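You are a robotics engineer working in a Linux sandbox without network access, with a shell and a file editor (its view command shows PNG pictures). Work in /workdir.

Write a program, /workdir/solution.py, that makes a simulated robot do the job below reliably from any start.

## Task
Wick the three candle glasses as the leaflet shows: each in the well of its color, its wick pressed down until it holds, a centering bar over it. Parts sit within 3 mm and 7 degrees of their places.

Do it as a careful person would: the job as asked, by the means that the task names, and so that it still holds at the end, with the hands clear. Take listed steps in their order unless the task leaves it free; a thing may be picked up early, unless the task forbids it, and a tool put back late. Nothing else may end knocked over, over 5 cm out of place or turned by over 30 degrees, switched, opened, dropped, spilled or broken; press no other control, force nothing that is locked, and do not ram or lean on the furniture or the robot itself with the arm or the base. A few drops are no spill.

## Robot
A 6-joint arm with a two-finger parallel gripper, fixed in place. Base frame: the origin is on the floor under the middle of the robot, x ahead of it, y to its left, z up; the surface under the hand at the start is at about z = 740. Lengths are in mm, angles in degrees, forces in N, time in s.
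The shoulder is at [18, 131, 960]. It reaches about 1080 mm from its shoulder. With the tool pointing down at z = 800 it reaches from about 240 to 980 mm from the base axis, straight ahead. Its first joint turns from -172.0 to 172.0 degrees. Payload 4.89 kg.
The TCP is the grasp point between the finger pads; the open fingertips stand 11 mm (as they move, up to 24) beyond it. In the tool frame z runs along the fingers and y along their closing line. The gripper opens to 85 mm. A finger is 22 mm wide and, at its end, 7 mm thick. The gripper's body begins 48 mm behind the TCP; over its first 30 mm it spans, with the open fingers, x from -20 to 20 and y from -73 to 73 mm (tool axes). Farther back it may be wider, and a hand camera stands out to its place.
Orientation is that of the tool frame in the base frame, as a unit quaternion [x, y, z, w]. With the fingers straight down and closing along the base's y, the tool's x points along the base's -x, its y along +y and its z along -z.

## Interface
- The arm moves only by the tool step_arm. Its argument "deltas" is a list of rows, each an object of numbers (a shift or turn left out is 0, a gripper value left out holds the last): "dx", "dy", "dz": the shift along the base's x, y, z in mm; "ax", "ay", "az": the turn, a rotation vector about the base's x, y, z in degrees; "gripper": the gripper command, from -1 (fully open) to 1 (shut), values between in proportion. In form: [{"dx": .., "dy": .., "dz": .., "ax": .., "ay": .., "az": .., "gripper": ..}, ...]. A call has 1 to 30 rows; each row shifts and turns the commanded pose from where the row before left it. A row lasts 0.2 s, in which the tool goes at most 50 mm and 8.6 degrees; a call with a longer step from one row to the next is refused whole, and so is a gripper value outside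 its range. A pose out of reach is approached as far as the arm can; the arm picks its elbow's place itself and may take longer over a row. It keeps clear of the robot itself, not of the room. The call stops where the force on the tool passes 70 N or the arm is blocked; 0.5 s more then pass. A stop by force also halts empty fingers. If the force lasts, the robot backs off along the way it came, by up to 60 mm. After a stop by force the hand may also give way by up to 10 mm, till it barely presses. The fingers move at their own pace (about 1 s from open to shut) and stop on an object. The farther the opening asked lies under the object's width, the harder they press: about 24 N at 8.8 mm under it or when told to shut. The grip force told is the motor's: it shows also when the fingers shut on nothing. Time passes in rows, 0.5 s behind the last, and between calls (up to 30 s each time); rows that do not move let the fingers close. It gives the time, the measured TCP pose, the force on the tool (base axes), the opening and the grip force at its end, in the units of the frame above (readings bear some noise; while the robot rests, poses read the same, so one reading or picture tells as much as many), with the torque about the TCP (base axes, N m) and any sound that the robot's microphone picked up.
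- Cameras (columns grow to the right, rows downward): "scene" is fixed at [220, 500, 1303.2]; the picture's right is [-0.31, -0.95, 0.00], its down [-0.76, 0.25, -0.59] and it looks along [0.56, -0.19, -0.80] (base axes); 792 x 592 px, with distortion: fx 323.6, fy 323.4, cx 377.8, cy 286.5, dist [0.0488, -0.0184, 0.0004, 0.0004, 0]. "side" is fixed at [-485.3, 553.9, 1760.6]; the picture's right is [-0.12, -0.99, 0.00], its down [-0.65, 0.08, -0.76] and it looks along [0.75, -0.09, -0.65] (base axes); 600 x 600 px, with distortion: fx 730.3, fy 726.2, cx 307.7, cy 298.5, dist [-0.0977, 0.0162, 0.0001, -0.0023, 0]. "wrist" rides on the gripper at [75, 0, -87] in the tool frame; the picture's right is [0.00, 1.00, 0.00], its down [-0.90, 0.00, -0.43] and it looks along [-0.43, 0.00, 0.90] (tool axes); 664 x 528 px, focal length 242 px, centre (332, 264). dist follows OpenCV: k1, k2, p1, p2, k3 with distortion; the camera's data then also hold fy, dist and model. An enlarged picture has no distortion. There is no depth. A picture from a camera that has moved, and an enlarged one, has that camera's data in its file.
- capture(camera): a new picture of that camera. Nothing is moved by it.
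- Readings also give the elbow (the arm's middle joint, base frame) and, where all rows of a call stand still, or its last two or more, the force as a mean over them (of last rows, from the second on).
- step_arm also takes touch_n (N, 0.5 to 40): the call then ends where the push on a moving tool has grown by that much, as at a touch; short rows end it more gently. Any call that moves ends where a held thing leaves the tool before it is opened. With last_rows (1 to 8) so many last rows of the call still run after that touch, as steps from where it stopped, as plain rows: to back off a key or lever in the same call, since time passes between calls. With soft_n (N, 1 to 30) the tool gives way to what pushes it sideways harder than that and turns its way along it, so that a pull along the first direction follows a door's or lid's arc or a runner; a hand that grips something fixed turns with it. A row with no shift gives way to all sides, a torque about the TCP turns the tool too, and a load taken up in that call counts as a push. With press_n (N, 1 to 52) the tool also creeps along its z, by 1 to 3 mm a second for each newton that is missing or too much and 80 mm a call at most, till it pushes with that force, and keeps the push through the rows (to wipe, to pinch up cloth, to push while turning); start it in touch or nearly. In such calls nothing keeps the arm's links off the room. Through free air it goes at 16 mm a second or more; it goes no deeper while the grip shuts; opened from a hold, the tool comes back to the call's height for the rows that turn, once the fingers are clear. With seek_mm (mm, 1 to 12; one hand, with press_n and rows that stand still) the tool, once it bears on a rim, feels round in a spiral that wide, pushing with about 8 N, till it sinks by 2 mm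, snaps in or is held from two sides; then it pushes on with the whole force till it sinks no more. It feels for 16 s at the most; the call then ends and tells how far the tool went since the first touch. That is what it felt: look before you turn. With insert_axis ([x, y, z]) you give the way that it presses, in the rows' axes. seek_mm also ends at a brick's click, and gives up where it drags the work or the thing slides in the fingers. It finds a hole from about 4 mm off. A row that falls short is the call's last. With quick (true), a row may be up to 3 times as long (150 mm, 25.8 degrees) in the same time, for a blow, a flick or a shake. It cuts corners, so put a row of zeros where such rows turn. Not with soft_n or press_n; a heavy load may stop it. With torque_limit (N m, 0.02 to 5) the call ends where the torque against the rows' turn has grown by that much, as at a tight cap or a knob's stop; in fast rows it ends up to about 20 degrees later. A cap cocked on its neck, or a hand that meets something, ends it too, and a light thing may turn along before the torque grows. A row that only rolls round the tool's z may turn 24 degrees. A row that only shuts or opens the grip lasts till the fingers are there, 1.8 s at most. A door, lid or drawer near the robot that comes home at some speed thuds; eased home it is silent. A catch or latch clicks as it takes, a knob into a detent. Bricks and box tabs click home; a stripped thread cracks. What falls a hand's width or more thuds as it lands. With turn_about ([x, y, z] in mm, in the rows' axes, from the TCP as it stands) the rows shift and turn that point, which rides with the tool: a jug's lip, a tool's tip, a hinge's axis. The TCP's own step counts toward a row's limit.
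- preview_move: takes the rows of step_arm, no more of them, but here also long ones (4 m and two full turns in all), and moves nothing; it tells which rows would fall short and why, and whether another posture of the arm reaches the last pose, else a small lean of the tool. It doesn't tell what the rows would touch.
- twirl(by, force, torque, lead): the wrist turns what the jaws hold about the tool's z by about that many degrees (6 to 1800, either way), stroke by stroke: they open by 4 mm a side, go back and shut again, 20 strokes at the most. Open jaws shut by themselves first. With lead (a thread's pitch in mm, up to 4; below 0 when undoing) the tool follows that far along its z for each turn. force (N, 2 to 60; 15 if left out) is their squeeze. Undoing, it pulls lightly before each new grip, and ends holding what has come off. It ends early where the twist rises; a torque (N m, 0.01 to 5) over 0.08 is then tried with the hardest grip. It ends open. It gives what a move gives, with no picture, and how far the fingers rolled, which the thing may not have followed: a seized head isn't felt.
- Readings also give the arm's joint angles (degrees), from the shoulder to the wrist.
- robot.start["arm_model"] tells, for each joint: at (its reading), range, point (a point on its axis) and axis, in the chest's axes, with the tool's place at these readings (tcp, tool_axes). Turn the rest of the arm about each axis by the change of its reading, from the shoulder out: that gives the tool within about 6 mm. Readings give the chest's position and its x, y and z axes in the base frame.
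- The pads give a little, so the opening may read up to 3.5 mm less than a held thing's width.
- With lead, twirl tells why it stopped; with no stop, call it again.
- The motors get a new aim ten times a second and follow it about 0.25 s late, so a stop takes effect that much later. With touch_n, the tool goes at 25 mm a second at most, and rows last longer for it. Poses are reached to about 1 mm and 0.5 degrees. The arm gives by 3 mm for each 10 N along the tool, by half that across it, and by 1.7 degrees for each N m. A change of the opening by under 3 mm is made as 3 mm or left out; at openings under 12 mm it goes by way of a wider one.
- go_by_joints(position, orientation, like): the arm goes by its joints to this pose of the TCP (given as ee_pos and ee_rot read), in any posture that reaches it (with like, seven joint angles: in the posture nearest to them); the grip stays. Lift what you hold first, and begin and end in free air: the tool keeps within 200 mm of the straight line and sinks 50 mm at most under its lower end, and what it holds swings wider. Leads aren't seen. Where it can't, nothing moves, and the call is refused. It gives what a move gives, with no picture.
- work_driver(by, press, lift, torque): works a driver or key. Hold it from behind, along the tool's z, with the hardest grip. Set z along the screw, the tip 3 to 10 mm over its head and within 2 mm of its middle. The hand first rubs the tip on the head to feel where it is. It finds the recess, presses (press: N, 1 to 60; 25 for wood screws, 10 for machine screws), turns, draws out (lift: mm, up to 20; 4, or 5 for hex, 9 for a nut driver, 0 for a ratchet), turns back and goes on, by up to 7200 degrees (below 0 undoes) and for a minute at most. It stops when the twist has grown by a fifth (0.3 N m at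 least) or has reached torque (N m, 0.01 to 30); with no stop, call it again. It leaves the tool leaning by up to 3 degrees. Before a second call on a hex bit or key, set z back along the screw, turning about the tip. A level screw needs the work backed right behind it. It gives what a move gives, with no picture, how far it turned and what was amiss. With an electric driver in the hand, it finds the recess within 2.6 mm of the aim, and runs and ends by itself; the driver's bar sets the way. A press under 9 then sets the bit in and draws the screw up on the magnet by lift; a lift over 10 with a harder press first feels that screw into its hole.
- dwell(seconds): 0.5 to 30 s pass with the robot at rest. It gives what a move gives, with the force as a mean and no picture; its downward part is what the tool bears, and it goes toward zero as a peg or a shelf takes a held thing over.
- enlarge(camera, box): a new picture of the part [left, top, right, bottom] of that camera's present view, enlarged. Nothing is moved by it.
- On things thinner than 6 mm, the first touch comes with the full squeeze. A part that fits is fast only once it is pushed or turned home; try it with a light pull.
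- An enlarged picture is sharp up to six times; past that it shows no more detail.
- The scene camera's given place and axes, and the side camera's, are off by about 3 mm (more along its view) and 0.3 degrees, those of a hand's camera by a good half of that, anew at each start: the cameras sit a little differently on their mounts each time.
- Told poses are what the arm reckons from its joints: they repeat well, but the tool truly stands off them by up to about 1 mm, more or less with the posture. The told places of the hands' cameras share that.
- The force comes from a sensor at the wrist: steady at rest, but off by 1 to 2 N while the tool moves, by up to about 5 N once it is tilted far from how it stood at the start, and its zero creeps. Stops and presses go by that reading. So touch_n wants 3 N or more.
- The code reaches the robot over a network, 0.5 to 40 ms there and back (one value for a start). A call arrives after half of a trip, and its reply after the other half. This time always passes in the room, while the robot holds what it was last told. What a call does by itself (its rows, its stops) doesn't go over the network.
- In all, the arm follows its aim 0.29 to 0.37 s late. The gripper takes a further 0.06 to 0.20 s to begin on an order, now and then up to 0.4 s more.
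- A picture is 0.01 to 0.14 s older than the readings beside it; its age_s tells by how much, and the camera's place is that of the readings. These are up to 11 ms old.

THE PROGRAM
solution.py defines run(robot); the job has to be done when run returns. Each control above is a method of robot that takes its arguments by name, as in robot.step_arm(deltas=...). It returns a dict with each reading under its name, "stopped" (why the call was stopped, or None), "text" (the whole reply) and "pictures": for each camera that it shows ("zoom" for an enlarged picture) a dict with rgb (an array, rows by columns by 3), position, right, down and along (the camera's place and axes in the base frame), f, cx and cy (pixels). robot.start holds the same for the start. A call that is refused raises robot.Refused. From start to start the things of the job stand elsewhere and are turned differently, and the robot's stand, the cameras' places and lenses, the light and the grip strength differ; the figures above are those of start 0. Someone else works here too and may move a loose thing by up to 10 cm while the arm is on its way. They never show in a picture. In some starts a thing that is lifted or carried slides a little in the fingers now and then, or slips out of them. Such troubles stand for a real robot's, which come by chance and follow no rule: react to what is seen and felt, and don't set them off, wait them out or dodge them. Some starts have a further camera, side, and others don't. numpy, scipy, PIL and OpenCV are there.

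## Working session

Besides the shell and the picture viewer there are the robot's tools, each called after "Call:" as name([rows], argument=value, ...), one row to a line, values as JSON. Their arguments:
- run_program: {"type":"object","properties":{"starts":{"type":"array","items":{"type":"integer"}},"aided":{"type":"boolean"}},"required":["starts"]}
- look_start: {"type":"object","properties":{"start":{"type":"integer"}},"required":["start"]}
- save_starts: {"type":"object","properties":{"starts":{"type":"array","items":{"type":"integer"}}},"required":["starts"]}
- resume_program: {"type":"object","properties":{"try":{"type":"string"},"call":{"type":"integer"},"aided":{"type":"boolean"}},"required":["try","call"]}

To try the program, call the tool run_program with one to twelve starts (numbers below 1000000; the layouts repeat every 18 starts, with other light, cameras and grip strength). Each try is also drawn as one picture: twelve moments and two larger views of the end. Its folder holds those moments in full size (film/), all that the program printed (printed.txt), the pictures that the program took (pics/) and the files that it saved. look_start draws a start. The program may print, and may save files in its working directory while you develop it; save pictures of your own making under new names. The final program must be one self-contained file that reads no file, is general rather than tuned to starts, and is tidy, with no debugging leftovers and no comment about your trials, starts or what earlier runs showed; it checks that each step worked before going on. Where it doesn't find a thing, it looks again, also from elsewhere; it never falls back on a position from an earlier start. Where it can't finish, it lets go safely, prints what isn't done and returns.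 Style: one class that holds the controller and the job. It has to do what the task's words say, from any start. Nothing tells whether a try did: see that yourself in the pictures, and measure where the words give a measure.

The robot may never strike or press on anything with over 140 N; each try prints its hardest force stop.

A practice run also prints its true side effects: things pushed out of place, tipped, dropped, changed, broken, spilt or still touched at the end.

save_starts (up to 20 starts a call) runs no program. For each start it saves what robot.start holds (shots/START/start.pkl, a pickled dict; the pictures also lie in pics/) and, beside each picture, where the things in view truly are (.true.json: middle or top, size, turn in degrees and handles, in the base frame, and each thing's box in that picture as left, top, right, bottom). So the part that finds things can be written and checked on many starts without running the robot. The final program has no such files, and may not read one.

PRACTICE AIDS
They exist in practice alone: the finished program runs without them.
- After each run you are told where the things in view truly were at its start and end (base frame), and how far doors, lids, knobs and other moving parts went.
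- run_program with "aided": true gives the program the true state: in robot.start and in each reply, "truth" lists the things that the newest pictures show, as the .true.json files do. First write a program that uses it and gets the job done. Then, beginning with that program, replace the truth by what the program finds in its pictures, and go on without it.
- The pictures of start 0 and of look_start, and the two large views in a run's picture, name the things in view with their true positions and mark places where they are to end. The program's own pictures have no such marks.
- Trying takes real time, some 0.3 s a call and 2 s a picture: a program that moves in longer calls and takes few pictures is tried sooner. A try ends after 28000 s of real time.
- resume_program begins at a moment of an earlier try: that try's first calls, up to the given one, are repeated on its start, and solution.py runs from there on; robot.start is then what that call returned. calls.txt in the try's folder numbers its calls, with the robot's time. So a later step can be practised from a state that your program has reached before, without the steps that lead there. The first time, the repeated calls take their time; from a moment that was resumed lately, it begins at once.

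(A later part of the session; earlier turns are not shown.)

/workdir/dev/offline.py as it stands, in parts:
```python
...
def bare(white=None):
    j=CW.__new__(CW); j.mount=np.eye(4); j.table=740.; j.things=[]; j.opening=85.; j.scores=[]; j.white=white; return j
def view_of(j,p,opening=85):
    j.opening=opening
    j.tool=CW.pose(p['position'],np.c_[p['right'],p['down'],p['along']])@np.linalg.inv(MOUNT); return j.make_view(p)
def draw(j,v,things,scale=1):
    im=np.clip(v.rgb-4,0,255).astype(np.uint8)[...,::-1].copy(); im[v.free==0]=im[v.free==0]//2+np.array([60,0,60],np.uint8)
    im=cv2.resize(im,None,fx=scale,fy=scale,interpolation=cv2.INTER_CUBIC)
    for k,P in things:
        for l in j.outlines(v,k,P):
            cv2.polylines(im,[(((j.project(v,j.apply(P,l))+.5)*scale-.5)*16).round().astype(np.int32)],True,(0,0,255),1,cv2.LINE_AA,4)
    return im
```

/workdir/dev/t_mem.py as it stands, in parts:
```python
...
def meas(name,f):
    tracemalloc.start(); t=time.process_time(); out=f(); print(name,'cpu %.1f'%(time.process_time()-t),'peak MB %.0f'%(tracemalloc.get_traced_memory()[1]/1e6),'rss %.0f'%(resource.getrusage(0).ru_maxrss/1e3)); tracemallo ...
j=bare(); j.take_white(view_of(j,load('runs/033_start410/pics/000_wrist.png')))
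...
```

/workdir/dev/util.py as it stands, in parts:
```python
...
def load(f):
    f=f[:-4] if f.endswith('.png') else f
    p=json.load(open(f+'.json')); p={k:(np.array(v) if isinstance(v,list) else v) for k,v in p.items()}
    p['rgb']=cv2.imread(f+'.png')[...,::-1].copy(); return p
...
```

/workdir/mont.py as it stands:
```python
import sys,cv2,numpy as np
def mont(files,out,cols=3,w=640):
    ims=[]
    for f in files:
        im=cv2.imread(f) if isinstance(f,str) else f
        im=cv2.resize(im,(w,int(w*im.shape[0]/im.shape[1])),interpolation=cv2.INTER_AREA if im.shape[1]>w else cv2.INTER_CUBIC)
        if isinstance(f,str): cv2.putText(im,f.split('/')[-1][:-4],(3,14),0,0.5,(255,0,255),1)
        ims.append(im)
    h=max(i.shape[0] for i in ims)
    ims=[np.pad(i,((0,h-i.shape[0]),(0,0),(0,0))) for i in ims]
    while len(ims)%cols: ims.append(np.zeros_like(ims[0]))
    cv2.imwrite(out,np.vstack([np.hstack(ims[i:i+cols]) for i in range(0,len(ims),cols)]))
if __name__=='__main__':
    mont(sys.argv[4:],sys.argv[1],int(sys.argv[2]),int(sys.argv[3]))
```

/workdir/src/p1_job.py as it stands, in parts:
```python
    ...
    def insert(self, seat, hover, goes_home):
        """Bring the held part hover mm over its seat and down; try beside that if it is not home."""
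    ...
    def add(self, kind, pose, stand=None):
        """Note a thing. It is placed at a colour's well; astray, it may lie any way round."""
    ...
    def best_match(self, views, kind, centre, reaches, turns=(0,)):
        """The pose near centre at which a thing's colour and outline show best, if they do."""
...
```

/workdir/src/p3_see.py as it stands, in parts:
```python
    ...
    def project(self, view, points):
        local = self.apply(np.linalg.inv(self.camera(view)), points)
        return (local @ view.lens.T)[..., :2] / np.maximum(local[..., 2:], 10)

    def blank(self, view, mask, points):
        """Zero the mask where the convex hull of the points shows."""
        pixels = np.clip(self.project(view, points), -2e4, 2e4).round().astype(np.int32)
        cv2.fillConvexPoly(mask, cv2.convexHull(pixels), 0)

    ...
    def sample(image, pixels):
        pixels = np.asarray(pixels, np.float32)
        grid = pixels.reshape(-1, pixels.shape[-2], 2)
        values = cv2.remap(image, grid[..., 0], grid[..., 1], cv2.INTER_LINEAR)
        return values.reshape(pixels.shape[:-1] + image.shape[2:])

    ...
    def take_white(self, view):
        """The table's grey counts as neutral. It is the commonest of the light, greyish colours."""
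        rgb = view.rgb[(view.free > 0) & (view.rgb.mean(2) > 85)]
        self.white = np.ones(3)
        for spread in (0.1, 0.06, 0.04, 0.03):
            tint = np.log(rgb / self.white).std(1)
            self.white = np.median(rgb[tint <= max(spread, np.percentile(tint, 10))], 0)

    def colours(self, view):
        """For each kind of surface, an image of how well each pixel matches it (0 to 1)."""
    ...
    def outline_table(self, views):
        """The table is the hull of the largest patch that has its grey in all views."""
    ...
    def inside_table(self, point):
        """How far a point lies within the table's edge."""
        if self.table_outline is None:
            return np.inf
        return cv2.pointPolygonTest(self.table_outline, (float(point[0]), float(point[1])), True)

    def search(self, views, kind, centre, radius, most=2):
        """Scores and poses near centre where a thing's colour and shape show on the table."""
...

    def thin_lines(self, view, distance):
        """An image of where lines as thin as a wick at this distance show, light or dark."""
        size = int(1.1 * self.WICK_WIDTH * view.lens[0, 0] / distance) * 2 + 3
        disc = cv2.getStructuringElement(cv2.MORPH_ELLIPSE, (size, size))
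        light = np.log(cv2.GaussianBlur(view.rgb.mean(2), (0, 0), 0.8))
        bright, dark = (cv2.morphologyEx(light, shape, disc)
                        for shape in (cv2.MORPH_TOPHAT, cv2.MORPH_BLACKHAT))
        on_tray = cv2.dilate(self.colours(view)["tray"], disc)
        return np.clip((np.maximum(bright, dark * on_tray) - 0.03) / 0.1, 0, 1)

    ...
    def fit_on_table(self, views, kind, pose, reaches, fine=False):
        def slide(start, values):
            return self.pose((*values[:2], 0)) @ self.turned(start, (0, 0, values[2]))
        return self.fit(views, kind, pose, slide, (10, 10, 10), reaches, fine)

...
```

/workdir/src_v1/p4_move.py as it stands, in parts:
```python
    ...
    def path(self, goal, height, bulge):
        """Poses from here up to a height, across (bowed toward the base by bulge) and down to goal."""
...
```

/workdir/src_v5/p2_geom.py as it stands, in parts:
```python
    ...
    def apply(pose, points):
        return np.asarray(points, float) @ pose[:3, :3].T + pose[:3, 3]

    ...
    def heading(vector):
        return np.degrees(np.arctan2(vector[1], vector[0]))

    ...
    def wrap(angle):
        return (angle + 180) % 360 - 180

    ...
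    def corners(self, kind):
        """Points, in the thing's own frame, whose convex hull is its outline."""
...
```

View /workdir/m.png

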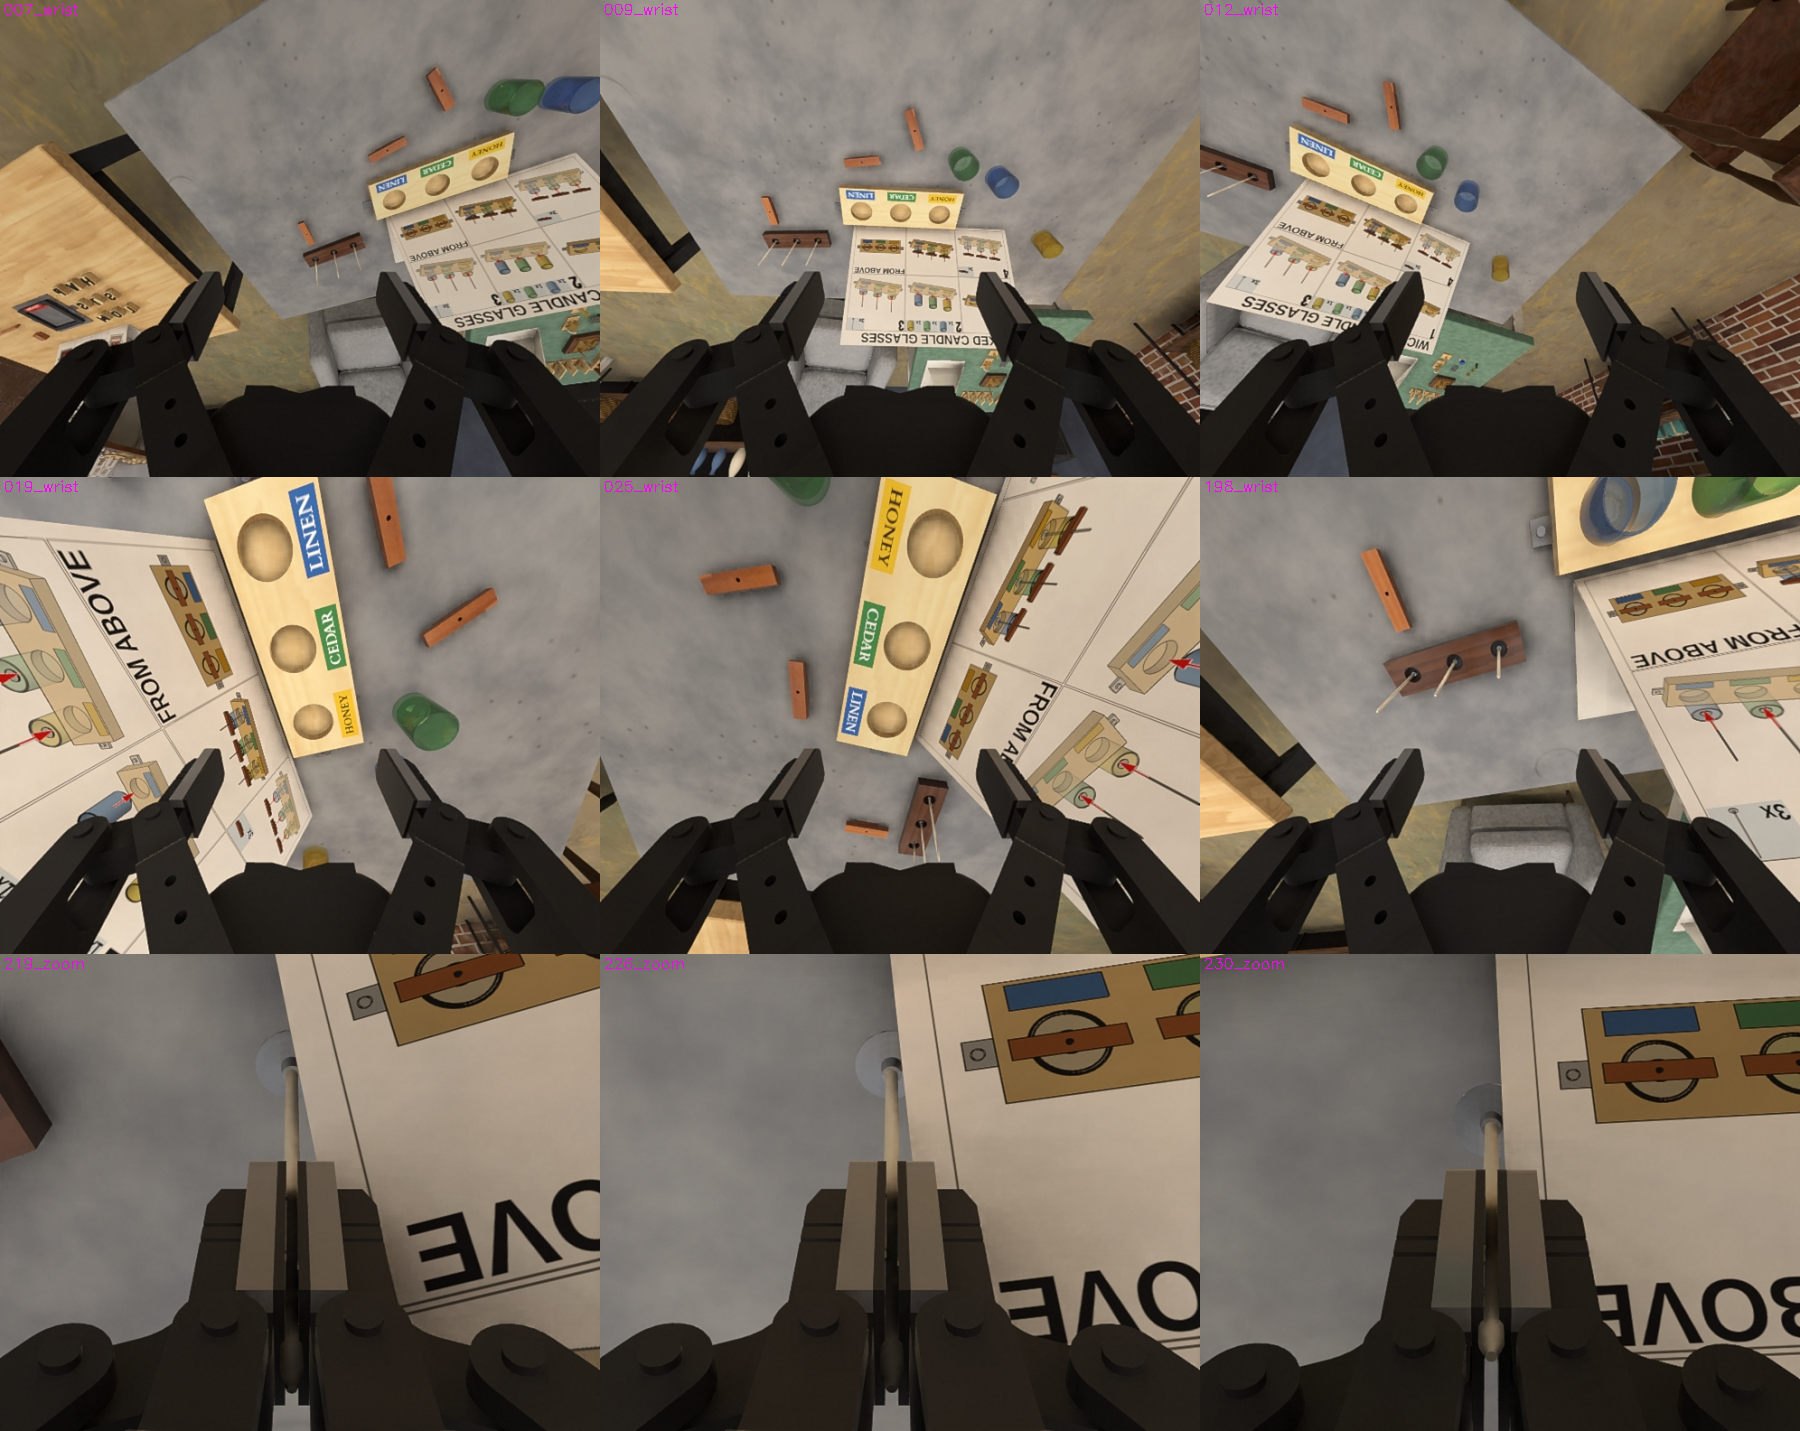

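```bash
cd /workdir && cat dev/showfit.py dev/util.py dev/offline.py | head -120; ls runs | tr '\n' ' '; cat runs/034_start1015/pics/007_wrist.json; ls shots/0 shots/0/pics; cat shots/7/pics/*scene*.true.json | python3 -c "import json,sys; [print(t) for t in json.load(sys.stdin)]" 2>&1 | cut -c1-300 | head -20
```

```text
import sys; sys.path.insert(0,'/workdir/dev'); sys.path.insert(0,'/workdir')
from offline import *
from util import load
from mont import mont
def picmap(run):
    calls=[l.split() for l in open(f'/workdir/runs/{run}/calls.txt')]
    ns=[int(c[0]) for c in calls if c[3] in('capture','enlarge')]
    fs=[f for f in sorted(glob.glob(f'/workdir/runs/{run}/pics/*.png'),key=lambda f:int(f.split('/')[-1].split('_')[0])) if not f.split('/')[-1].startswith('000')]
    return dict(zip(ns,fs))
def entries(run,ns=None):
    pm=picmap(run)
    for e in pickle.load(open(f'/workdir/runs/{run}/log.pkl','rb')):
        if e['nv']!=1 or (ns and e['n'] not in ns) or e['n'] not in pm: continue
        j=bare(e['white']); j.mount=e['mount']; j.table=e['table']; j.tool=e['tool']; j.opening=e['opening']
        yield e,j,j.make_view(load(pm[e['n']]))
if __name__=='__main__':
    ims=[]
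    for e,j,v in entries(sys.argv[1],[int(a) for a in sys.argv[2:]]):
        ims.append(draw(j,v,[(e['kind'],e['out'])]))
        ims.append(cv2.cvtColor(np.clip(j.contrast(v,e['kind'])*200+50,0,255).astype(np.uint8),cv2.COLOR_GRAY2BGR))
    mont(ims,'/workdir/m.png',4,480)
import numpy as np, cv2, json
np.set_printoptions(precision=2,suppress=True,linewidth=160)
def load(f):
    f=f[:-4] if f.endswith('.png') else f
    p=json.load(open(f+'.json')); p={k:(np.array(v) if isinstance(v,list) else v) for k,v in p.items()}
    p['rgb']=cv2.imread(f+'.png')[...,::-1].copy(); return p
def proj(p,P):
    d=np.asarray(P,float)-p['position']; z=d@p['along']; x=d@p['right']/z; y=d@p['down']/z
    if 'dist' in p:
        k1,k2,p1,p2,k3=p['dist']; r=x*x+y*y; g=1+k1*r+k2*r*r+k3*r**3
        x,y=x*g+2*p1*x*y+p2*(r+2*x*x),y*g+p1*(r+2*y*y)+2*p2*x*y
    return np.stack([p['cx']+p['f']*x,p['cy']+p.get('fy',p['f'])*y],-1)
def ray(p,uv):
    uv=np.asarray(uv,float)
    return ((uv[...,0:1]-p['cx'])*p['right']+(uv[...,1:2]-p['cy'])*p['down'])/p['f']+p['along']
def hit(p,uv,z):
    d=ray(p,uv); return p['position']+d*((z-p['position'][2])/d[...,2:3])
def rect(p,c,yaw,z,w,h,res):
    a=np.radians(yaw); ex=np.array([np.cos(a),np.sin(a),0]); ey=np.array([np.sin(a),-np.cos(a),0])
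    U,V=np.meshgrid(np.arange(-w/2,w/2,res),np.arange(-h/2,h/2,res))
    P=np.array([c[0],c[1],z])+U[...,None]*ex+V[...,None]*ey
    uv=(proj(p,P)-0.5).astype(np.float32)
    return cv2.remap(p['rgb'],uv[...,0],uv[...,1],cv2.INTER_LINEAR)
def save(f,rgb): cv2.imwrite(f,rgb[...,::-1])
import sys; sys.path.insert(0,'/workdir/dev'); sys.path.insert(0,'/workdir')
import glob,pickle,time,json
import numpy as np,cv2
np.set_printoptions(precision=2,suppress=True,linewidth=160)
def build():
    src=''.join(open(f).read() for f in sorted(glob.glob('/workdir/src/p*.py')))
    ns={'OPT':{**dict(a=0,b=.8,floor=0,nomask=1,post=3,win=15,step=1,share=.25),**eval('dict(%s)'%__import__('os').environ.get('OPT',''))}}; exec(compile(src,'sol','exec'),ns); return ns['CandleWicker'],ns
CW,ns=build()
from types import SimpleNamespace as NS
MOUNT=CW.pose((75,0,-87),np.array([[0,1,0],[-0.9028,0,-0.43],[-0.43,0,0.9028]]).T)
def bare(white=None):
    j=CW.__new__(CW); j.mount=np.eye(4); j.table=740.; j.things=[]; j.opening=85.; j.scores=[]; j.white=white; return j
def view_of(j,p,opening=85):
    j.opening=opening
    j.tool=CW.pose(p['position'],np.c_[p['right'],p['down'],p['along']])@np.linalg.inv(MOUNT); return j.make_view(p)
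def draw(j,v,things,scale=1):
    im=np.clip(v.rgb-4,0,255).astype(np.uint8)[...,::-1].copy(); im[v.free==0]=im[v.free==0]//2+np.array([60,0,60],np.uint8)
    im=cv2.resize(im,None,fx=scale,fy=scale,interpolation=cv2.INTER_CUBIC)
    for k,P in things:
        for l in j.outlines(v,k,P):
            cv2.polylines(im,[(((j.project(v,j.apply(P,l))+.5)*scale-.5)*16).round().astype(np.int32)],True,(0,0,255),1,cv2.LINE_AA,4)
    return im
002_start0 003_start0 004_start0 005_start0 006_start0 007_start0 007_start1 007_start2 008_start0 009_start1 009_start2 009_start3 009_start4 009_start5 009_start6 009_start7 009_start8 010_start6 011_start1 012_start1 012_start2 012_start4 012_start8 013_start1 013_start10 013_start2 013_start4 013_start8 013_start9 014_start10 014_start11 014_start12 014_start13 014_start14 014_start15 014_start16 014_start17 014_start2 014_start4 014_start8 014_start9 015_start13 015_start14 015_start2 015_start9 016_start11 016_start12 016_start13 016_start8 017_start13 018_start13 019_start13 019_start14 019_start2 019_start9 020_start13 020_start16 020_start2 020_start5 021_start100 021_start101 021_start102 021_start103 021_start104 021_start105 021_start106 021_start107 021_start108 021_start109 021_start110 021_start111 031_start105 031_start109 031_start204 031_start243 031_start262 031_start345 031_start350 031_start364 032_start350 033_start109 033_start400 033_start401 033_start402 033_start403 033_start404 033_start405 033_start406 033_start407 033_start408 033_start409 033_start410 034_start1008 034_start1009 034_start1010 034_start1011 034_start1012 034_start1013 034_start1014 034_start1015 034_start1016 {"position": [476.3, 169.9, 1249.4], "right": [-0.3757, 0.9267, 0.0034], "down": [0.7374, 0.2968, 0.6067], "along": [0.5613, 0.2305, -0.7949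], "f": 242.2, "cx": 332.0, "cy": 264.0, "age_s": 0.105}shots/0:
pics
start.pkl

shots/0/pics:
000_scene.json
000_scene.png
000_scene.true.json
000_side.json
000_side.png
000_side.true.json
000_wrist.json
000_wrist.png
000_wrist.true.json
time_s
things
```

```bash
cd /workdir && python3 - <<'E'
import json,glob,pickle,numpy as np
t=json.load(open('shots/7/pics/000_scene.true.json'))
for x in t['things']: print({k:v for k,v in x.items() if k!='box'})
n=0
for d in sorted(glob.glob('shots/*')):
    got=[x for f in glob.glob(d+'/pics/*.true.json') for x in json.load(open(f))['things'] if 'leaflet' in x['name']]
    n+=bool(got)
print('shots with leaflet truth',n)
# estimate vs truth over logged runs
for d in sorted(glob.glob('runs/02[1-9]*')+glob.glob('runs/03[0-3]*')):
    try: L=pickle.load(open(d+'/log.pkl','rb'))
    except Exception: continue
    tr=[(e['n'],x['centre'],x['yaw']) for e in L if e['truth'] for x in e['truth'] if 'leaflet' in x['name']]
    m=[l for l in open(d+'/log.txt') if l.startswith('map')]
    lf=[p for k,p in eval(m[0][4:]) if k=='leaflet'] if m else None
    tray=[p for k,p in eval(m[0][4:]) if k=='tray'] if m else None
    if tr:
        c=np.array(tr[0][1]); y=np.radians(tr[0][2]); foot=c[:2]-62.5*np.array([-np.sin(y),np.cos(y)])
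        print(d[5:],'est',lf,'true foot',foot.round(),'yaw',tr[0][2],'moved',np.round(np.subtract(tr[-1][1],tr[0][1]),1),'n',tr[0][0],tr[-1][0],'gap',np.round((foot-tray[0])@[.707,.707]-42))
    else: print(d[5:],'est',lf,'no truth')
E
```

```text
{'name': 'yellow candle glass', 'centre': [311.0, 892.0, 773.0], 'size': [54.0, 54.0, 66.0], 'yaw': -140.0, 'tilt': 0, 'foot_top_z': [740.0, 806.0]}
{'name': 'green candle glass', 'centre': [364.0, 544.0, 773.0], 'size': [54.0, 54.0, 66.0], 'yaw': -99.0, 'tilt': 0, 'foot_top_z': [740.0, 806.0]}
{'name': 'blue candle glass', 'centre': [321.0, 638.0, 773.0], 'size': [54.0, 54.0, 66.0], 'yaw': 53.0, 'tilt': 0, 'foot_top_z': [740.0, 806.0]}
{'name': 'centering bar', 'centre': [402.0, 428.0, 747.0], 'size': [80.0, 18.0, 14.0], 'yaw': 67.0, 'tilt': 0, 'foot_top_z': [740.0, 754.0]}
{'name': 'centering bar', 'centre': [805.0, 324.0, 747.0], 'size': [80.0, 18.0, 14.0], 'yaw': 46.0, 'tilt': 0, 'foot_top_z': [740.0, 754.0]}
{'name': 'centering bar', 'centre': [531.0, 398.0, 747.0], 'size': [80.0, 18.0, 14.0], 'yaw': 143.0, 'tilt': 0, 'foot_top_z': [740.0, 754.0]}
{'name': 'candle wick', 'centre': [788.0, 463.0, 801.0], 'size': [20.0, 20.0, 111.0], 'yaw': -41.0, 'tilt': 0, 'foot_top_z': [746.0, 857.0]}
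{'name': 'candle wick', 'centre': [833.0, 424.0, 801.0], 'size': [20.0, 20.0, 111.0], 'yaw': -41.0, 'tilt': 0, 'foot_top_z': [746.0, 857.0]}
{'name': 'candle wick', 'centre': [878.0, 385.0, 801.0], 'size': [20.0, 20.0, 111.0], 'yaw': -41.0, 'tilt': 0, 'foot_top_z': [746.0, 857.0]}
shots with leaflet truth 11
021_start100 est [[658, 808]] true foot [671. 827.] yaw -42.0 moved [0. 0. 0.] n 21 457 gap 137.0
021_start101 est [[676, 653]] true foot [693. 678.] yaw -40.0 moved [0. 0. 0.] n 21 429 gap 147.0
021_start102 est [[648, 556]] true foot [670. 578.] yaw -48.0 moved [0. 0. 0.] n 21 431 gap 160.0
021_start103 est [[671, 520]] true foot [695. 544.] yaw -45.0 moved [0. 0. 0.] n 21 456 gap 154.0
021_start104 est [[604, 669]] true foot [623. 691.] yaw -46.0 moved [0. 0. 0.] n 21 502 gap 157.0Traceback (most recent call last):
  File "<stdin>", line 19, in <module>
TypeError: 'NoneType' object is not subscriptable
```

```bash
cd /workdir && cat > dev/t_leaf.py <<'E'
import sys; sys.path.insert(0,'/workdir/dev')
from showfit import *
def setup(d):
    fs=[f for f in sorted(glob.glob(d+'/pics/*.png'),key=lambda f:int(f.split('/')[-1].split('_')[0])) if 'scene' not in f and 'side' not in f]
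    k=[i for i,f in enumerate(fs) if 'zoom' in f][0]
    j=bare(); j.table_outline=None
    j.take_white(view_of(j,load(fs[0])))
    V=[view_of(j,load(f)) for f in fs[2:5]]
    pose=j.best_match(V,'tray',j.tool,(12,8,5,3,2),turns=(0,180))
    j.tray=j.add('tray',pose); j.outline_table(V)
    return j,V,k
if __name__=='__main__':
  ims=[]
  for run in sys.argv[1:]:
    for d in sorted(glob.glob('/workdir/runs/'+run+'*')):
        j,V,k=setup(d)
        S=j.search(V,'leaflet',j.tray.pose,600,3)
        F=[j.fit_on_table(V,'leaflet',p,(16,10,6,3)) for _,p in S]
        print(d[-13:],k,'tray',j.tray.pose[:2,3].round(),' '.join('%.2f/%.2f%s %.0f'%(s[0],f[1],f[0][:2,3].round().astype(int),j.heading(f[0][:,0])) for s,f in zip(S,F)))
        ims+=[draw(j,V[1],[('leaflet',f[0]) for f in F]),cv2.cvtColor((j.colours(V[1])['leaflet']*255).astype(np.uint8),cv2.COLOR_GRAY2BGR)]
  mont(ims,'/workdir/m.png',2 if len(ims)<5 else 6,660 if len(ims)<5 else 330)
E
rm -f m.png; python3 dev/t_leaf.py 034_start1015
```

```text
034_start1015 5 tray [552. 553.] 0.78/0.40[ 995 1106] 135 0.75/0.56[1022 1078] 135 0.75/0.37[544 659] -43
```

View /workdir/m.png

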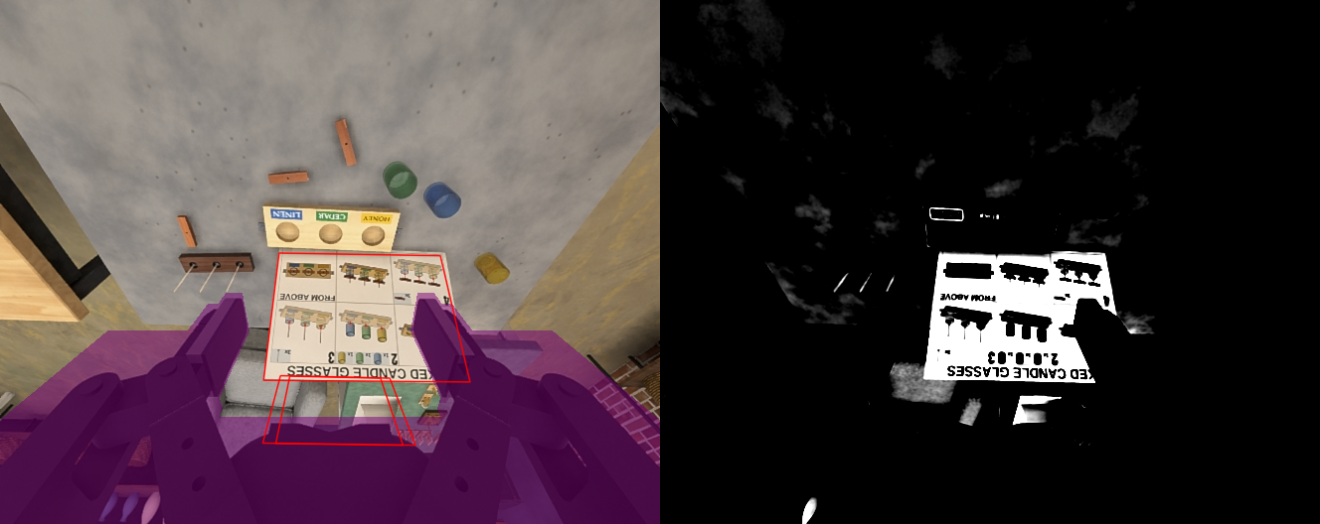

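```bash
cd /workdir && python3 - <<'E'
import json,glob,pickle,numpy as np
for d in sorted(glob.glob('runs/01[4-9]*')+glob.glob('runs/02[0-9]*')+glob.glob('runs/03[0-3]*')):
    try: L=pickle.load(open(d+'/log.pkl','rb'))
    except Exception: print(d[5:],'no log'); continue
    tr=[(e['n'],x['centre'],x['yaw']) for e in L if e['truth'] for x in e['truth'] if 'leaflet' in x['name']]
    m=[l for l in open(d+'/log.txt') if l.startswith('map')]
    if not m: print(d[5:],'no map'); continue
    M=eval(m[0][4:]); lf=[p for k,p in M if k=='leaflet']; tray=[p for k,p in M if k=='tray']
    s=int(d.split('start')[1])
    if tr:
        c=np.array(tr[0][1]); y=np.radians(tr[0][2]); foot=c[:2]-92*np.array([-np.sin(y),np.cos(y)])
        print(d[5:],'L',s%18,'err',np.round(lf[0]-foot) if lf else None,'yaw',tr[0][2],'moved',np.round(np.linalg.norm(np.subtract(tr[-1][1],tr[0][1])),1),'n',tr[0][0],tr[-1][0],'gap',np.round((foot-tray[0])@[.707,.707]-42),'side',np.round((foot-tray[0])@[.707,-.707]))
    else: print(d[5:],'L',s%18,'est',lf,'no truth')
E
```

```text
014_start10 L 10 err [-4.  3.] yaw -42.0 moved 0.0 n 21 291 gap 108.0 side -6.0
014_start11 L 11 err [2. 0.] yaw -40.0 moved 0.0 n 21 281 gap 118.0 side 113.0
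014_start12 L 12 err [2. 1.] yaw -48.0 moved 0.0 n 21 211 gap 131.0 side 12.0
014_start13 L 13 err [-3. -3.] yaw -45.0 moved 0.0 n 21 285 gap 124.0 side 6.0
014_start14 L 14 err [ 1. -1.] yaw -46.0 moved 0.0 n 21 276 gap 128.0 side 2.0
014_start15 L 15 err [-1. -3.] yaw -45.0 moved 0.0 n 21 268 gap 124.0 side -13.0
014_start16 L 16 err [2. 4.] yaw -33.0 moved 0.0 n 21 293 gap 91.0 side 126.0
014_start17 L 17 err [-1.  1.] yaw -44.0 moved 0.0 n 21 285 gap 129.0 side 12.0
014_start2 L 2 err [-1. -1.] yaw -44.0 moved 0.0 n 21 282 gap 110.0 side -25.0
014_start4 L 4 err [-1. -1.] yaw -43.0 moved 0.0 n 21 275 gap 125.0 side -25.0
014_start8 L 8 err [ 0. -4.] yaw -45.0 moved 0.0 n 21 393 gap 104.0 side 83.0
014_start9 L 9 err [ 1. -1.] yaw -45.0 moved 0.0 n 21 276 gap 120.0 side -35.0
015_start13 L 13 err [-3. -3.] yaw -45.0 moved 0.0 n 21 263 gap 124.0 side 6.0
015_start14 L 14 err [ 1. -0.] yaw -46.0 moved 0.0 n 21 259 gap 128.0 side 2.0
015_start2 L 2 err [-1. -1.] yaw -44.0 moved 0.0 n 21 265 gap 110.0 side -25.0
015_start9 L 9 err [ 1. -1.] yaw -45.0 moved 0.0 n 21 273 gap 120.0 side -35.0
016_start11 L 11 err [1. 0.] yaw -40.0 moved 0.0 n 21 440 gap 118.0 side 113.0
016_start12 L 12 err [2. 1.] yaw -48.0 moved 0.0 n 21 328 gap 131.0 side 12.0
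016_start13 L 13 err [-3. -3.] yaw -45.0 moved 0.0 n 21 225 gap 124.0 side 6.0
016_start8 L 8 err [ 0. -4.] yaw -45.0 moved 0.0 n 21 449 gap 104.0 side 83.0
017_start13 no log
018_start13 no log
019_start13 L 13 err [-3. -3.] yaw -45.0 moved 0.0 n 21 397 gap 124.0 side 6.0
019_start14 L 14 err [ 1. -1.] yaw -46.0 moved 0.0 n 21 444 gap 128.0 side 2.0
019_start2 L 2 err [-1. -1.] yaw -44.0 moved 0.0 n 21 300 gap 110.0 side -25.0
019_start9 L 9 err [ 1. -1.] yaw -45.0 moved 0.0 n 21 453 gap 120.0 side -35.0
020_start13 L 13 err [-3. -3.] yaw -45.0 moved 0.0 n 21 622 gap 124.0 side 6.0
020_start16 L 16 err [2. 4.] yaw -33.0 moved 0.0 n 21 541 gap 91.0 side 126.0
020_start2 L 2 err [-1. -1.] yaw -44.0 moved 0.0 n 21 368 gap 110.0 side -25.0
020_start5 L 5 err [-2. -1.] yaw -42.0 moved 0.0 n 21 528 gap 114.0 side 8.0
021_start100 L 10 err [7. 3.] yaw -42.0 moved 0.0 n 21 457 gap 108.0 side -9.0
021_start101 L 11 err [ 2. -3.] yaw -40.0 moved 0.0 n 21 429 gap 118.0 side 111.0
021_start102 L 12 err [ 0. -2.] yaw -48.0 moved 0.0 n 21 431 gap 131.0 side 14.0
021_start103 L 13 err [-3. -3.] yaw -45.0 moved 0.0 n 21 456 gap 125.0 side 7.0
021_start104 L 14 err [ 2. -1.] yaw -46.0 moved 0.0 n 21 502 gap 128.0 side 3.0
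021_start105 no map
021_start106 L 16 err [-5. -2.] yaw -33.0 moved 0.0 n 21 435 gap 91.0 side 127.0
021_start107 L 17 err [-0.  1.] yaw -44.0 moved 0.0 n 21 449 gap 128.0 side 13.0
021_start108 L 0 err [ 3. -2.] yaw -46.0 moved 0.0 n 21 423 gap 141.0 side 15.0
021_start109 no map
021_start110 L 2 err [1. 0.] yaw -44.0 moved 0.0 n 23 649 gap 109.0 side -25.0
021_start111 L 3 err [-2. -2.] yaw -49.0 moved 0.0 n 21 439 gap 61.0 side 74.0
031_start105 L 15 err [-1.  0.] yaw -45.0 moved 0.0 n 21 481 gap 123.0 side -13.0
031_start109 L 1 err None yaw -45.0 moved 0.0 n 33 797 gap 135.0 side 42.0
031_start204 L 6 err [-4.  1.] yaw -45.0 moved 0.0 n 23 434 gap 129.0 side -1.0
031_start243 L 9 err [2. 1.] yaw -45.0 moved 0.0 n 21 467 gap 120.0 side -35.0
031_start262 L 10 err [-1.  0.] yaw -42.0 moved 0.0 n 22 580 gap 107.0 side -8.0
031_start345 L 3 err [-6.  0.] yaw -49.0 moved 0.0 n 21 403 gap 61.0 side 76.0
031_start350 L 8 err [-2. -1.] yaw -45.0 moved 0.0 n 22 522 gap 105.0 side 85.0
031_start364 L 4 err [3. 0.] yaw -43.0 moved 0.0 n 21 441 gap 125.0 side -25.0
032_start350 no log
033_start109 L 1 err None yaw -45.0 moved 0.0 n 33 447 gap 135.0 side 42.0
033_start400 L 4 err [-0. -5.] yaw -43.0 moved 0.0 n 21 415 gap 124.0 side -26.0
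033_start401 L 5 err [ 3. -3.] yaw -42.0 moved 0.0 n 21 459 gap 115.0 side 8.0
033_start402 L 6 err [2. 0.] yaw -45.0 moved 0.0 n 21 410 gap 127.0 side -4.0
033_start403 L 7 err [18.  7.] yaw -45.0 moved 0.0 n 21 449 gap 11.0 side -87.0
033_start404 L 8 err [ 1. -1.] yaw -45.0 moved 0.0 n 21 434 gap 104.0 side 84.0
033_start405 L 9 err [2. 3.] yaw -45.0 moved 0.0 n 21 485 gap 121.0 side -34.0
033_start406 L 10 err [2. 1.] yaw -42.0 moved 0.0 n 21 436 gap 108.0 side -9.0
033_start407 L 11 err [2. 3.] yaw -40.0 moved 0.0 n 21 551 gap 117.0 side 112.0
033_start408 L 12 err [-3.  2.] yaw -48.0 moved 0.0 n 25 427 gap 131.0 side 14.0
033_start409 L 13 err [2. 0.] yaw -45.0 moved 0.0 n 21 444 gap 123.0 side 6.0
033_start410 no log
```

```bash
cd /workdir && rm -f m.png; python3 dev/t_leaf.py 033_start109 031_start364
```

```text
/033_start109 11 tray [550. 555.] 0.74/0.10[ 139 1001] -134 0.74/0.04[1045  190] 40 0.73/0.06[1100  226] 38
/031_start364 5 tray [411. 553.] 0.88/0.44[513 688] -42 0.55/0.16[557 735] 143 0.48/0.23[ 427 1027] -111
```

View /workdir/m.png

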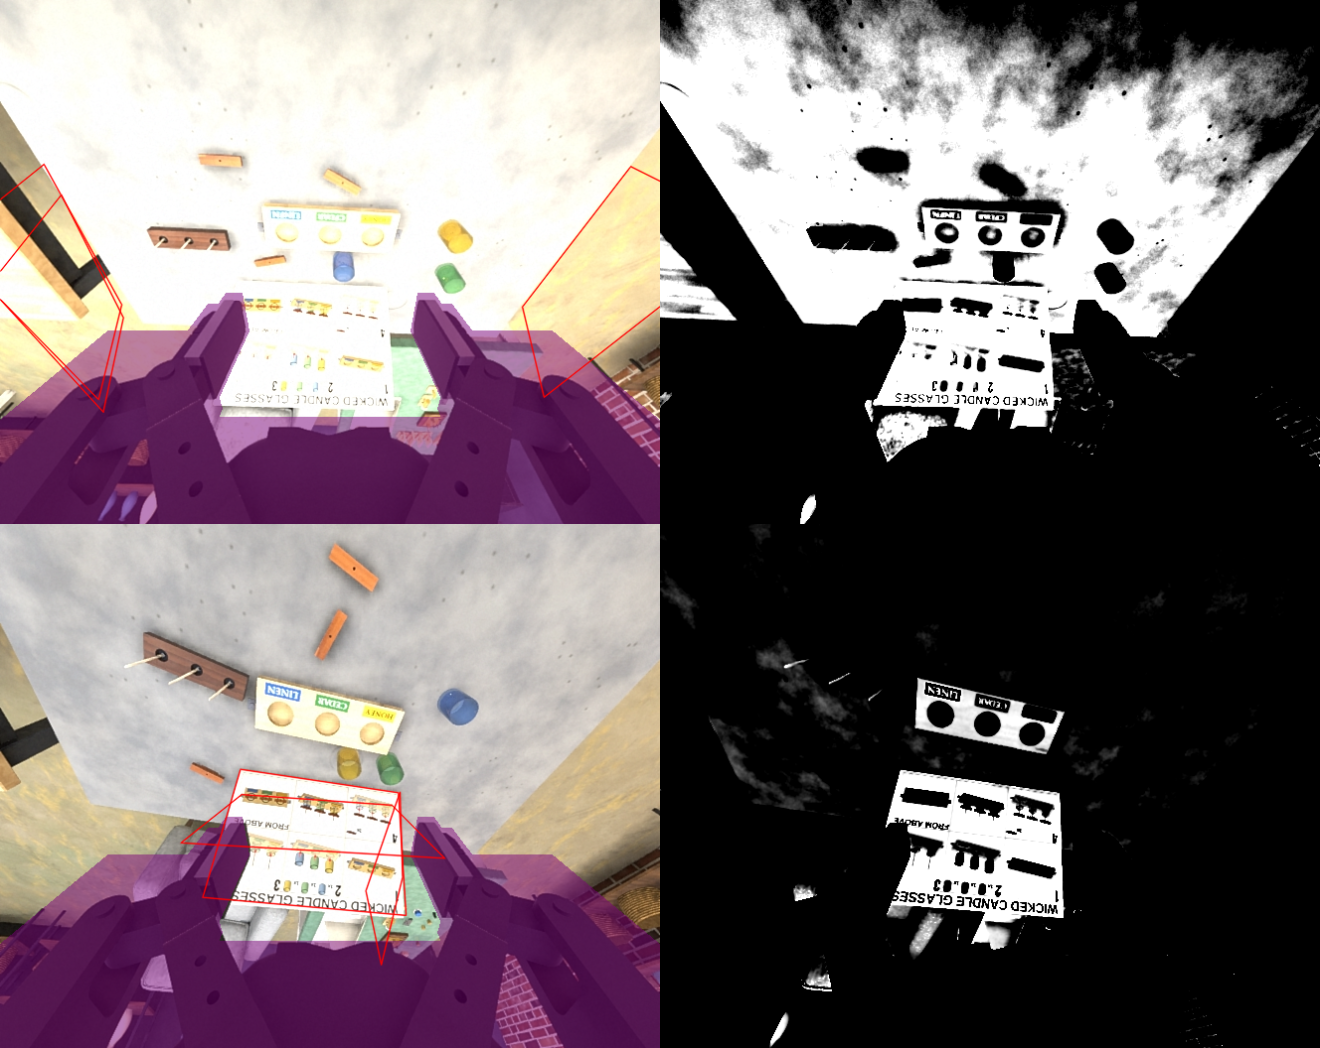

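```bash
cd /workdir && grep -n "leaflet" src/*.py | cut -c1-170 && python3 - <<'E'
import re
p='src/p3_see.py'; s=open(p).read()
new='''    def sheet_scores(self, views, places):
        """How well the leaflet shows at places (x, y, yaw): as paper with none around it, and
        with print that lies at the same spots in all views."""
        across, up = np.mgrid[-1.12:1.12:15j, -0.08:1.08:11j].reshape(2, -1)
        within = (abs(across) < 1) & (up > 0) & (up < 1)
        face = np.c_[across, up, up] * (self.LEAFLET_HALF, self.LEAFLET_BACK, self.LEAFLET_HEIGHT)
        images, scores = [], []
        for view in views:
            bare = self.colours(view)["leaflet"]
            paper = cv2.morphologyEx(bare, cv2.MORPH_CLOSE, np.ones((15, 15)))
            image = np.dstack([paper, paper - bare, view.free])
            self.blank(view, image, self.apply(self.tray.pose, self.corners("tray")))
            image[..., 2] = 1
            images.append(cv2.GaussianBlur(image * view.free[..., None], (0, 0), 2))
        for some in np.array_split(places, len(places) // 1000 + 1):
            axes = Rotation.from_euler("z", some[:, 2:], degrees=True).as_matrix()
            points = face @ axes.transpose(0, 2, 1) + np.insert(some[:, None, :2], 2, self.table, 2)
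            paper, ink, seen = np.transpose([self.sample(image, self.project(view, points))
                                             for view, image in zip(views, images)], (3, 0, 1, 2))
            inner, outer = (paper[..., part].sum((0, 2)) / np.maximum(seen[..., part].sum((0, 2)), part.sum())
                            for part in (within, ~within))
            agreed = (ink.sum(0) ** 2 - (ink ** 2).sum(0)) / np.maximum(seen.sum(0) ** 2 - (seen ** 2).sum(0), 1)
            scores.append(inner - outer + OPT['a'] * agreed[:, within].mean(1))
        return np.concatenate(scores)

    def search_leaflet(self, views):
        rng = np.random.default_rng(0)
        places = rng.uniform(-1, 1, (60000, 3)) * (600, 600, 180) + (*self.tray.pose[:2, 3], 0)
        places = places[[self.inside_table(place) > -100 for place in places]]
        for spread in (20, 10, 5, 2):
            best = places[np.argsort(self.sheet_scores(views, places))[-100:]]
            places = np.repeat(best, 20, 0) + rng.normal(0, (spread, spread, spread / 4), (2000, 3))
        scores = self.sheet_scores(views, places)
        x, y, yaw = places[scores.argmax()]
        return scores.max(), self.pose((x, y, self.table), (0, 0, yaw))

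'''
s=s.replace("    def thin_lines(self",new+"    def thin_lines(self")
open(p,'w').write(s)
E
cat > dev/t_leaf2.py <<'E'
import sys,os; sys.path.insert(0,'/workdir/dev')
from t_leaf import *
TR={}
for d in glob.glob('/workdir/runs/0*'):
    try: L=pickle.load(open(d+'/log.pkl','rb'))
    except Exception: continue
    if not isinstance(L,list): continue
    tr=[(x['centre'],x['yaw']) for e in L if isinstance(e,dict) and e.get('truth') for x in e['truth'] if 'leaflet' in x['name']]
    if tr: TR[int(d.split('start')[1])%18]=tr[0]
def truth(s):
    c,yaw=TR[s%18]; y=np.radians(yaw); return np.array(c[:2])-92*np.array([-np.sin(y),np.cos(y)]),yaw
def cached(d):
    f='/tmp/leaf_'+os.path.basename(d)+'.pkl'
    if not os.path.exists(f):
        j,V,k=setup(d)
        for v in V: v.colours=None
        pickle.dump((j.white,j.tray.pose,j.table_outline,V),open(f,'wb'))
    w,t,o,V=pickle.load(open(f,'rb')); j=bare(w); j.tray=j.add('tray',t); j.table_outline=o
    return j,V
if __name__=='__main__':
  ims=[]
  for run in sys.argv[1:]:
    for d in sorted(glob.glob('/workdir/runs/'+run+'*')):
        try: j,V=cached(d)
        except Exception as e: print(d[-13:],'skip',repr(e)[:50]); continue
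        t0=time.process_time(); sc,P=j.search_leaflet(V); t0=time.process_time()-t0
        foot,yaw=truth(int(d.split('start')[1])); T=j.pose((*foot,740),(0,0,yaw))
        rng=np.random.default_rng(1); far=rng.uniform(-1,1,(40000,3))*(600,600,180)+(*j.tray.pose[:2,3],0)
        far=far[[j.inside_table(p)>-100 and np.linalg.norm(p[:2]-foot)>150 for p in far]]
        print(os.path.basename(d),'L',int(d.split('start')[1])%18,'score %.2f'%sc,'err',(np.linalg.inv(T)@P)[:2,3].round(),'%.1f'%j.wrap(j.heading(P[:,0])-yaw),'best far %.2f'%j.sheet_scores(V,far).max(),'cpu %.1f'%t0,flush=True)
        ims.append(draw(j,V[1],[('leaflet',P)]))
  mont(ims,'/workdir/m.png',min(len(ims),5),400)
E
for a in 0 3; do echo a=$a; OPT="a=$a" python3 dev/t_leaf2.py 034_start1015 033_start109 031_start364 033_start403 034_start1011; done
```

```text
src/p1_job.py:229:        self.find_leaflet(views)
src/p1_job.py:251:    def find_leaflet(self, views):
src/p1_job.py:253:            pose = self.best_match(views, "leaflet", self.tray.pose, (16, 10, 6, 3))
src/p1_job.py:255:                self.add("leaflet", pose)
src/p2_geom.py:67:        if kind == "leaflet":
src/p2_geom.py:106:        if kind == "leaflet":
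src/p3_see.py:84:            "leaflet": ramp(strength, 0.2, 0.14) * ramp(light, 1.05, 1.25),
src/p3_see.py:87:        for kind in ("tray", "leaflet"):  # these are the first to glare in a bright picture
src/p3_see.py:96:                 "leaflet": (-self.LEAFLET_HALF, self.LEAFLET_HALF, 0, 24, 8)}
src/p3_see.py:111:        if kind == "leaflet":
src/p3_see.py:151:        cell = 4.0 if kind in ("tray", "leaflet") else 3.0
src/p3_see.py:160:                if thing.placed or thing.kind in ("tray", "leaflet"):
src/p3_see.py:173:        yaws = {"tray": range(0, 360, 5), "leaflet": range(0, 360, 4),
src/p3_see.py:190:            if self.inside_table(place) > 0 or kind == "leaflet":
src/p3_see.py:211:        printed += [self.apply(sheet.pose, self.corners("leaflet")) for sheet in self.all_of("leaflet")]
src/p3_see.py:298:        if kind in ("tray", "leaflet"):
src/p3_see.py:338:        spacing = 8 if kind == "leaflet" else 2.5
a=0
034_start1015 L 7 score 0.91 err [ 2. 21.] 3.1 best far 0.51 cpu 2.3
033_start109 L 1 score 0.42 err [271. 437.] -17.4 best far 0.38 cpu 2.4
031_start364 L 4 score 0.90 err [2. 9.] -1.1 best far 0.45 cpu 2.2
033_start403 L 7 score 0.87 err [ 6. 20.] 3.4 best far 0.49 cpu 2.4
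034_start1011 L 3 score 0.81 err [1. 4.] -0.3 best far 0.46 cpu 2.2
a=3
034_start1015 L 7 score 1.31 err [ 4. 16.] 4.3 best far 0.80 cpu 2.3
033_start109 L 1 score 0.63 err [-15.  49.] 116.2 best far 0.54 cpu 2.4
031_start364 L 4 score 1.30 err [1. 5.] 1.3 best far 0.76 cpu 2.2
033_start403 L 7 score 1.18 err [ 7. 16.] 4.9 best far 0.74 cpu 2.3
034_start1011 L 3 score 1.20 err [ 1. -1.] -0.0 best far 0.74 cpu 2.3
```

```bash
cd /workdir && cat > /tmp/v.py <<'E'
import sys; sys.path.insert(0,'/workdir/dev')
from t_leaf2 import *
ims=[]
for r in sys.argv[1:]:
    j,V=cached('/workdir/runs/'+r); foot,yaw=truth(int(r.split('start')[1])); T=j.pose((*foot,740),(0,0,yaw))
    out=[]
    for a in (0,1):
        ns['OPT']['a']=a; out.append(j.sheet_scores(V,np.array([[*foot,yaw]]))[0])
    print(r,'true score',out[0],'ink',out[1]-out[0])
    for v in V:
        ims.append(draw(j,v,[('leaflet',T)]))
    for v in V:
        bare_=j.colours(v)['leaflet']; paper=cv2.morphologyEx(bare_,cv2.MORPH_CLOSE,np.ones((15,15)))
        ims.append((np.dstack([bare_,bare_,paper])*255*v.free[...,None]).astype(np.uint8))
mont(ims,'/workdir/m.png',3,560)
E
rm -f m.png; python3 /tmp/v.py 033_start109 034_start1015
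```

```text
033_start109 true score 0.2125695244468644 ink 0.07548359036445618
034_start1015 true score 0.8124726547723641 ink 0.14237336814403534
```

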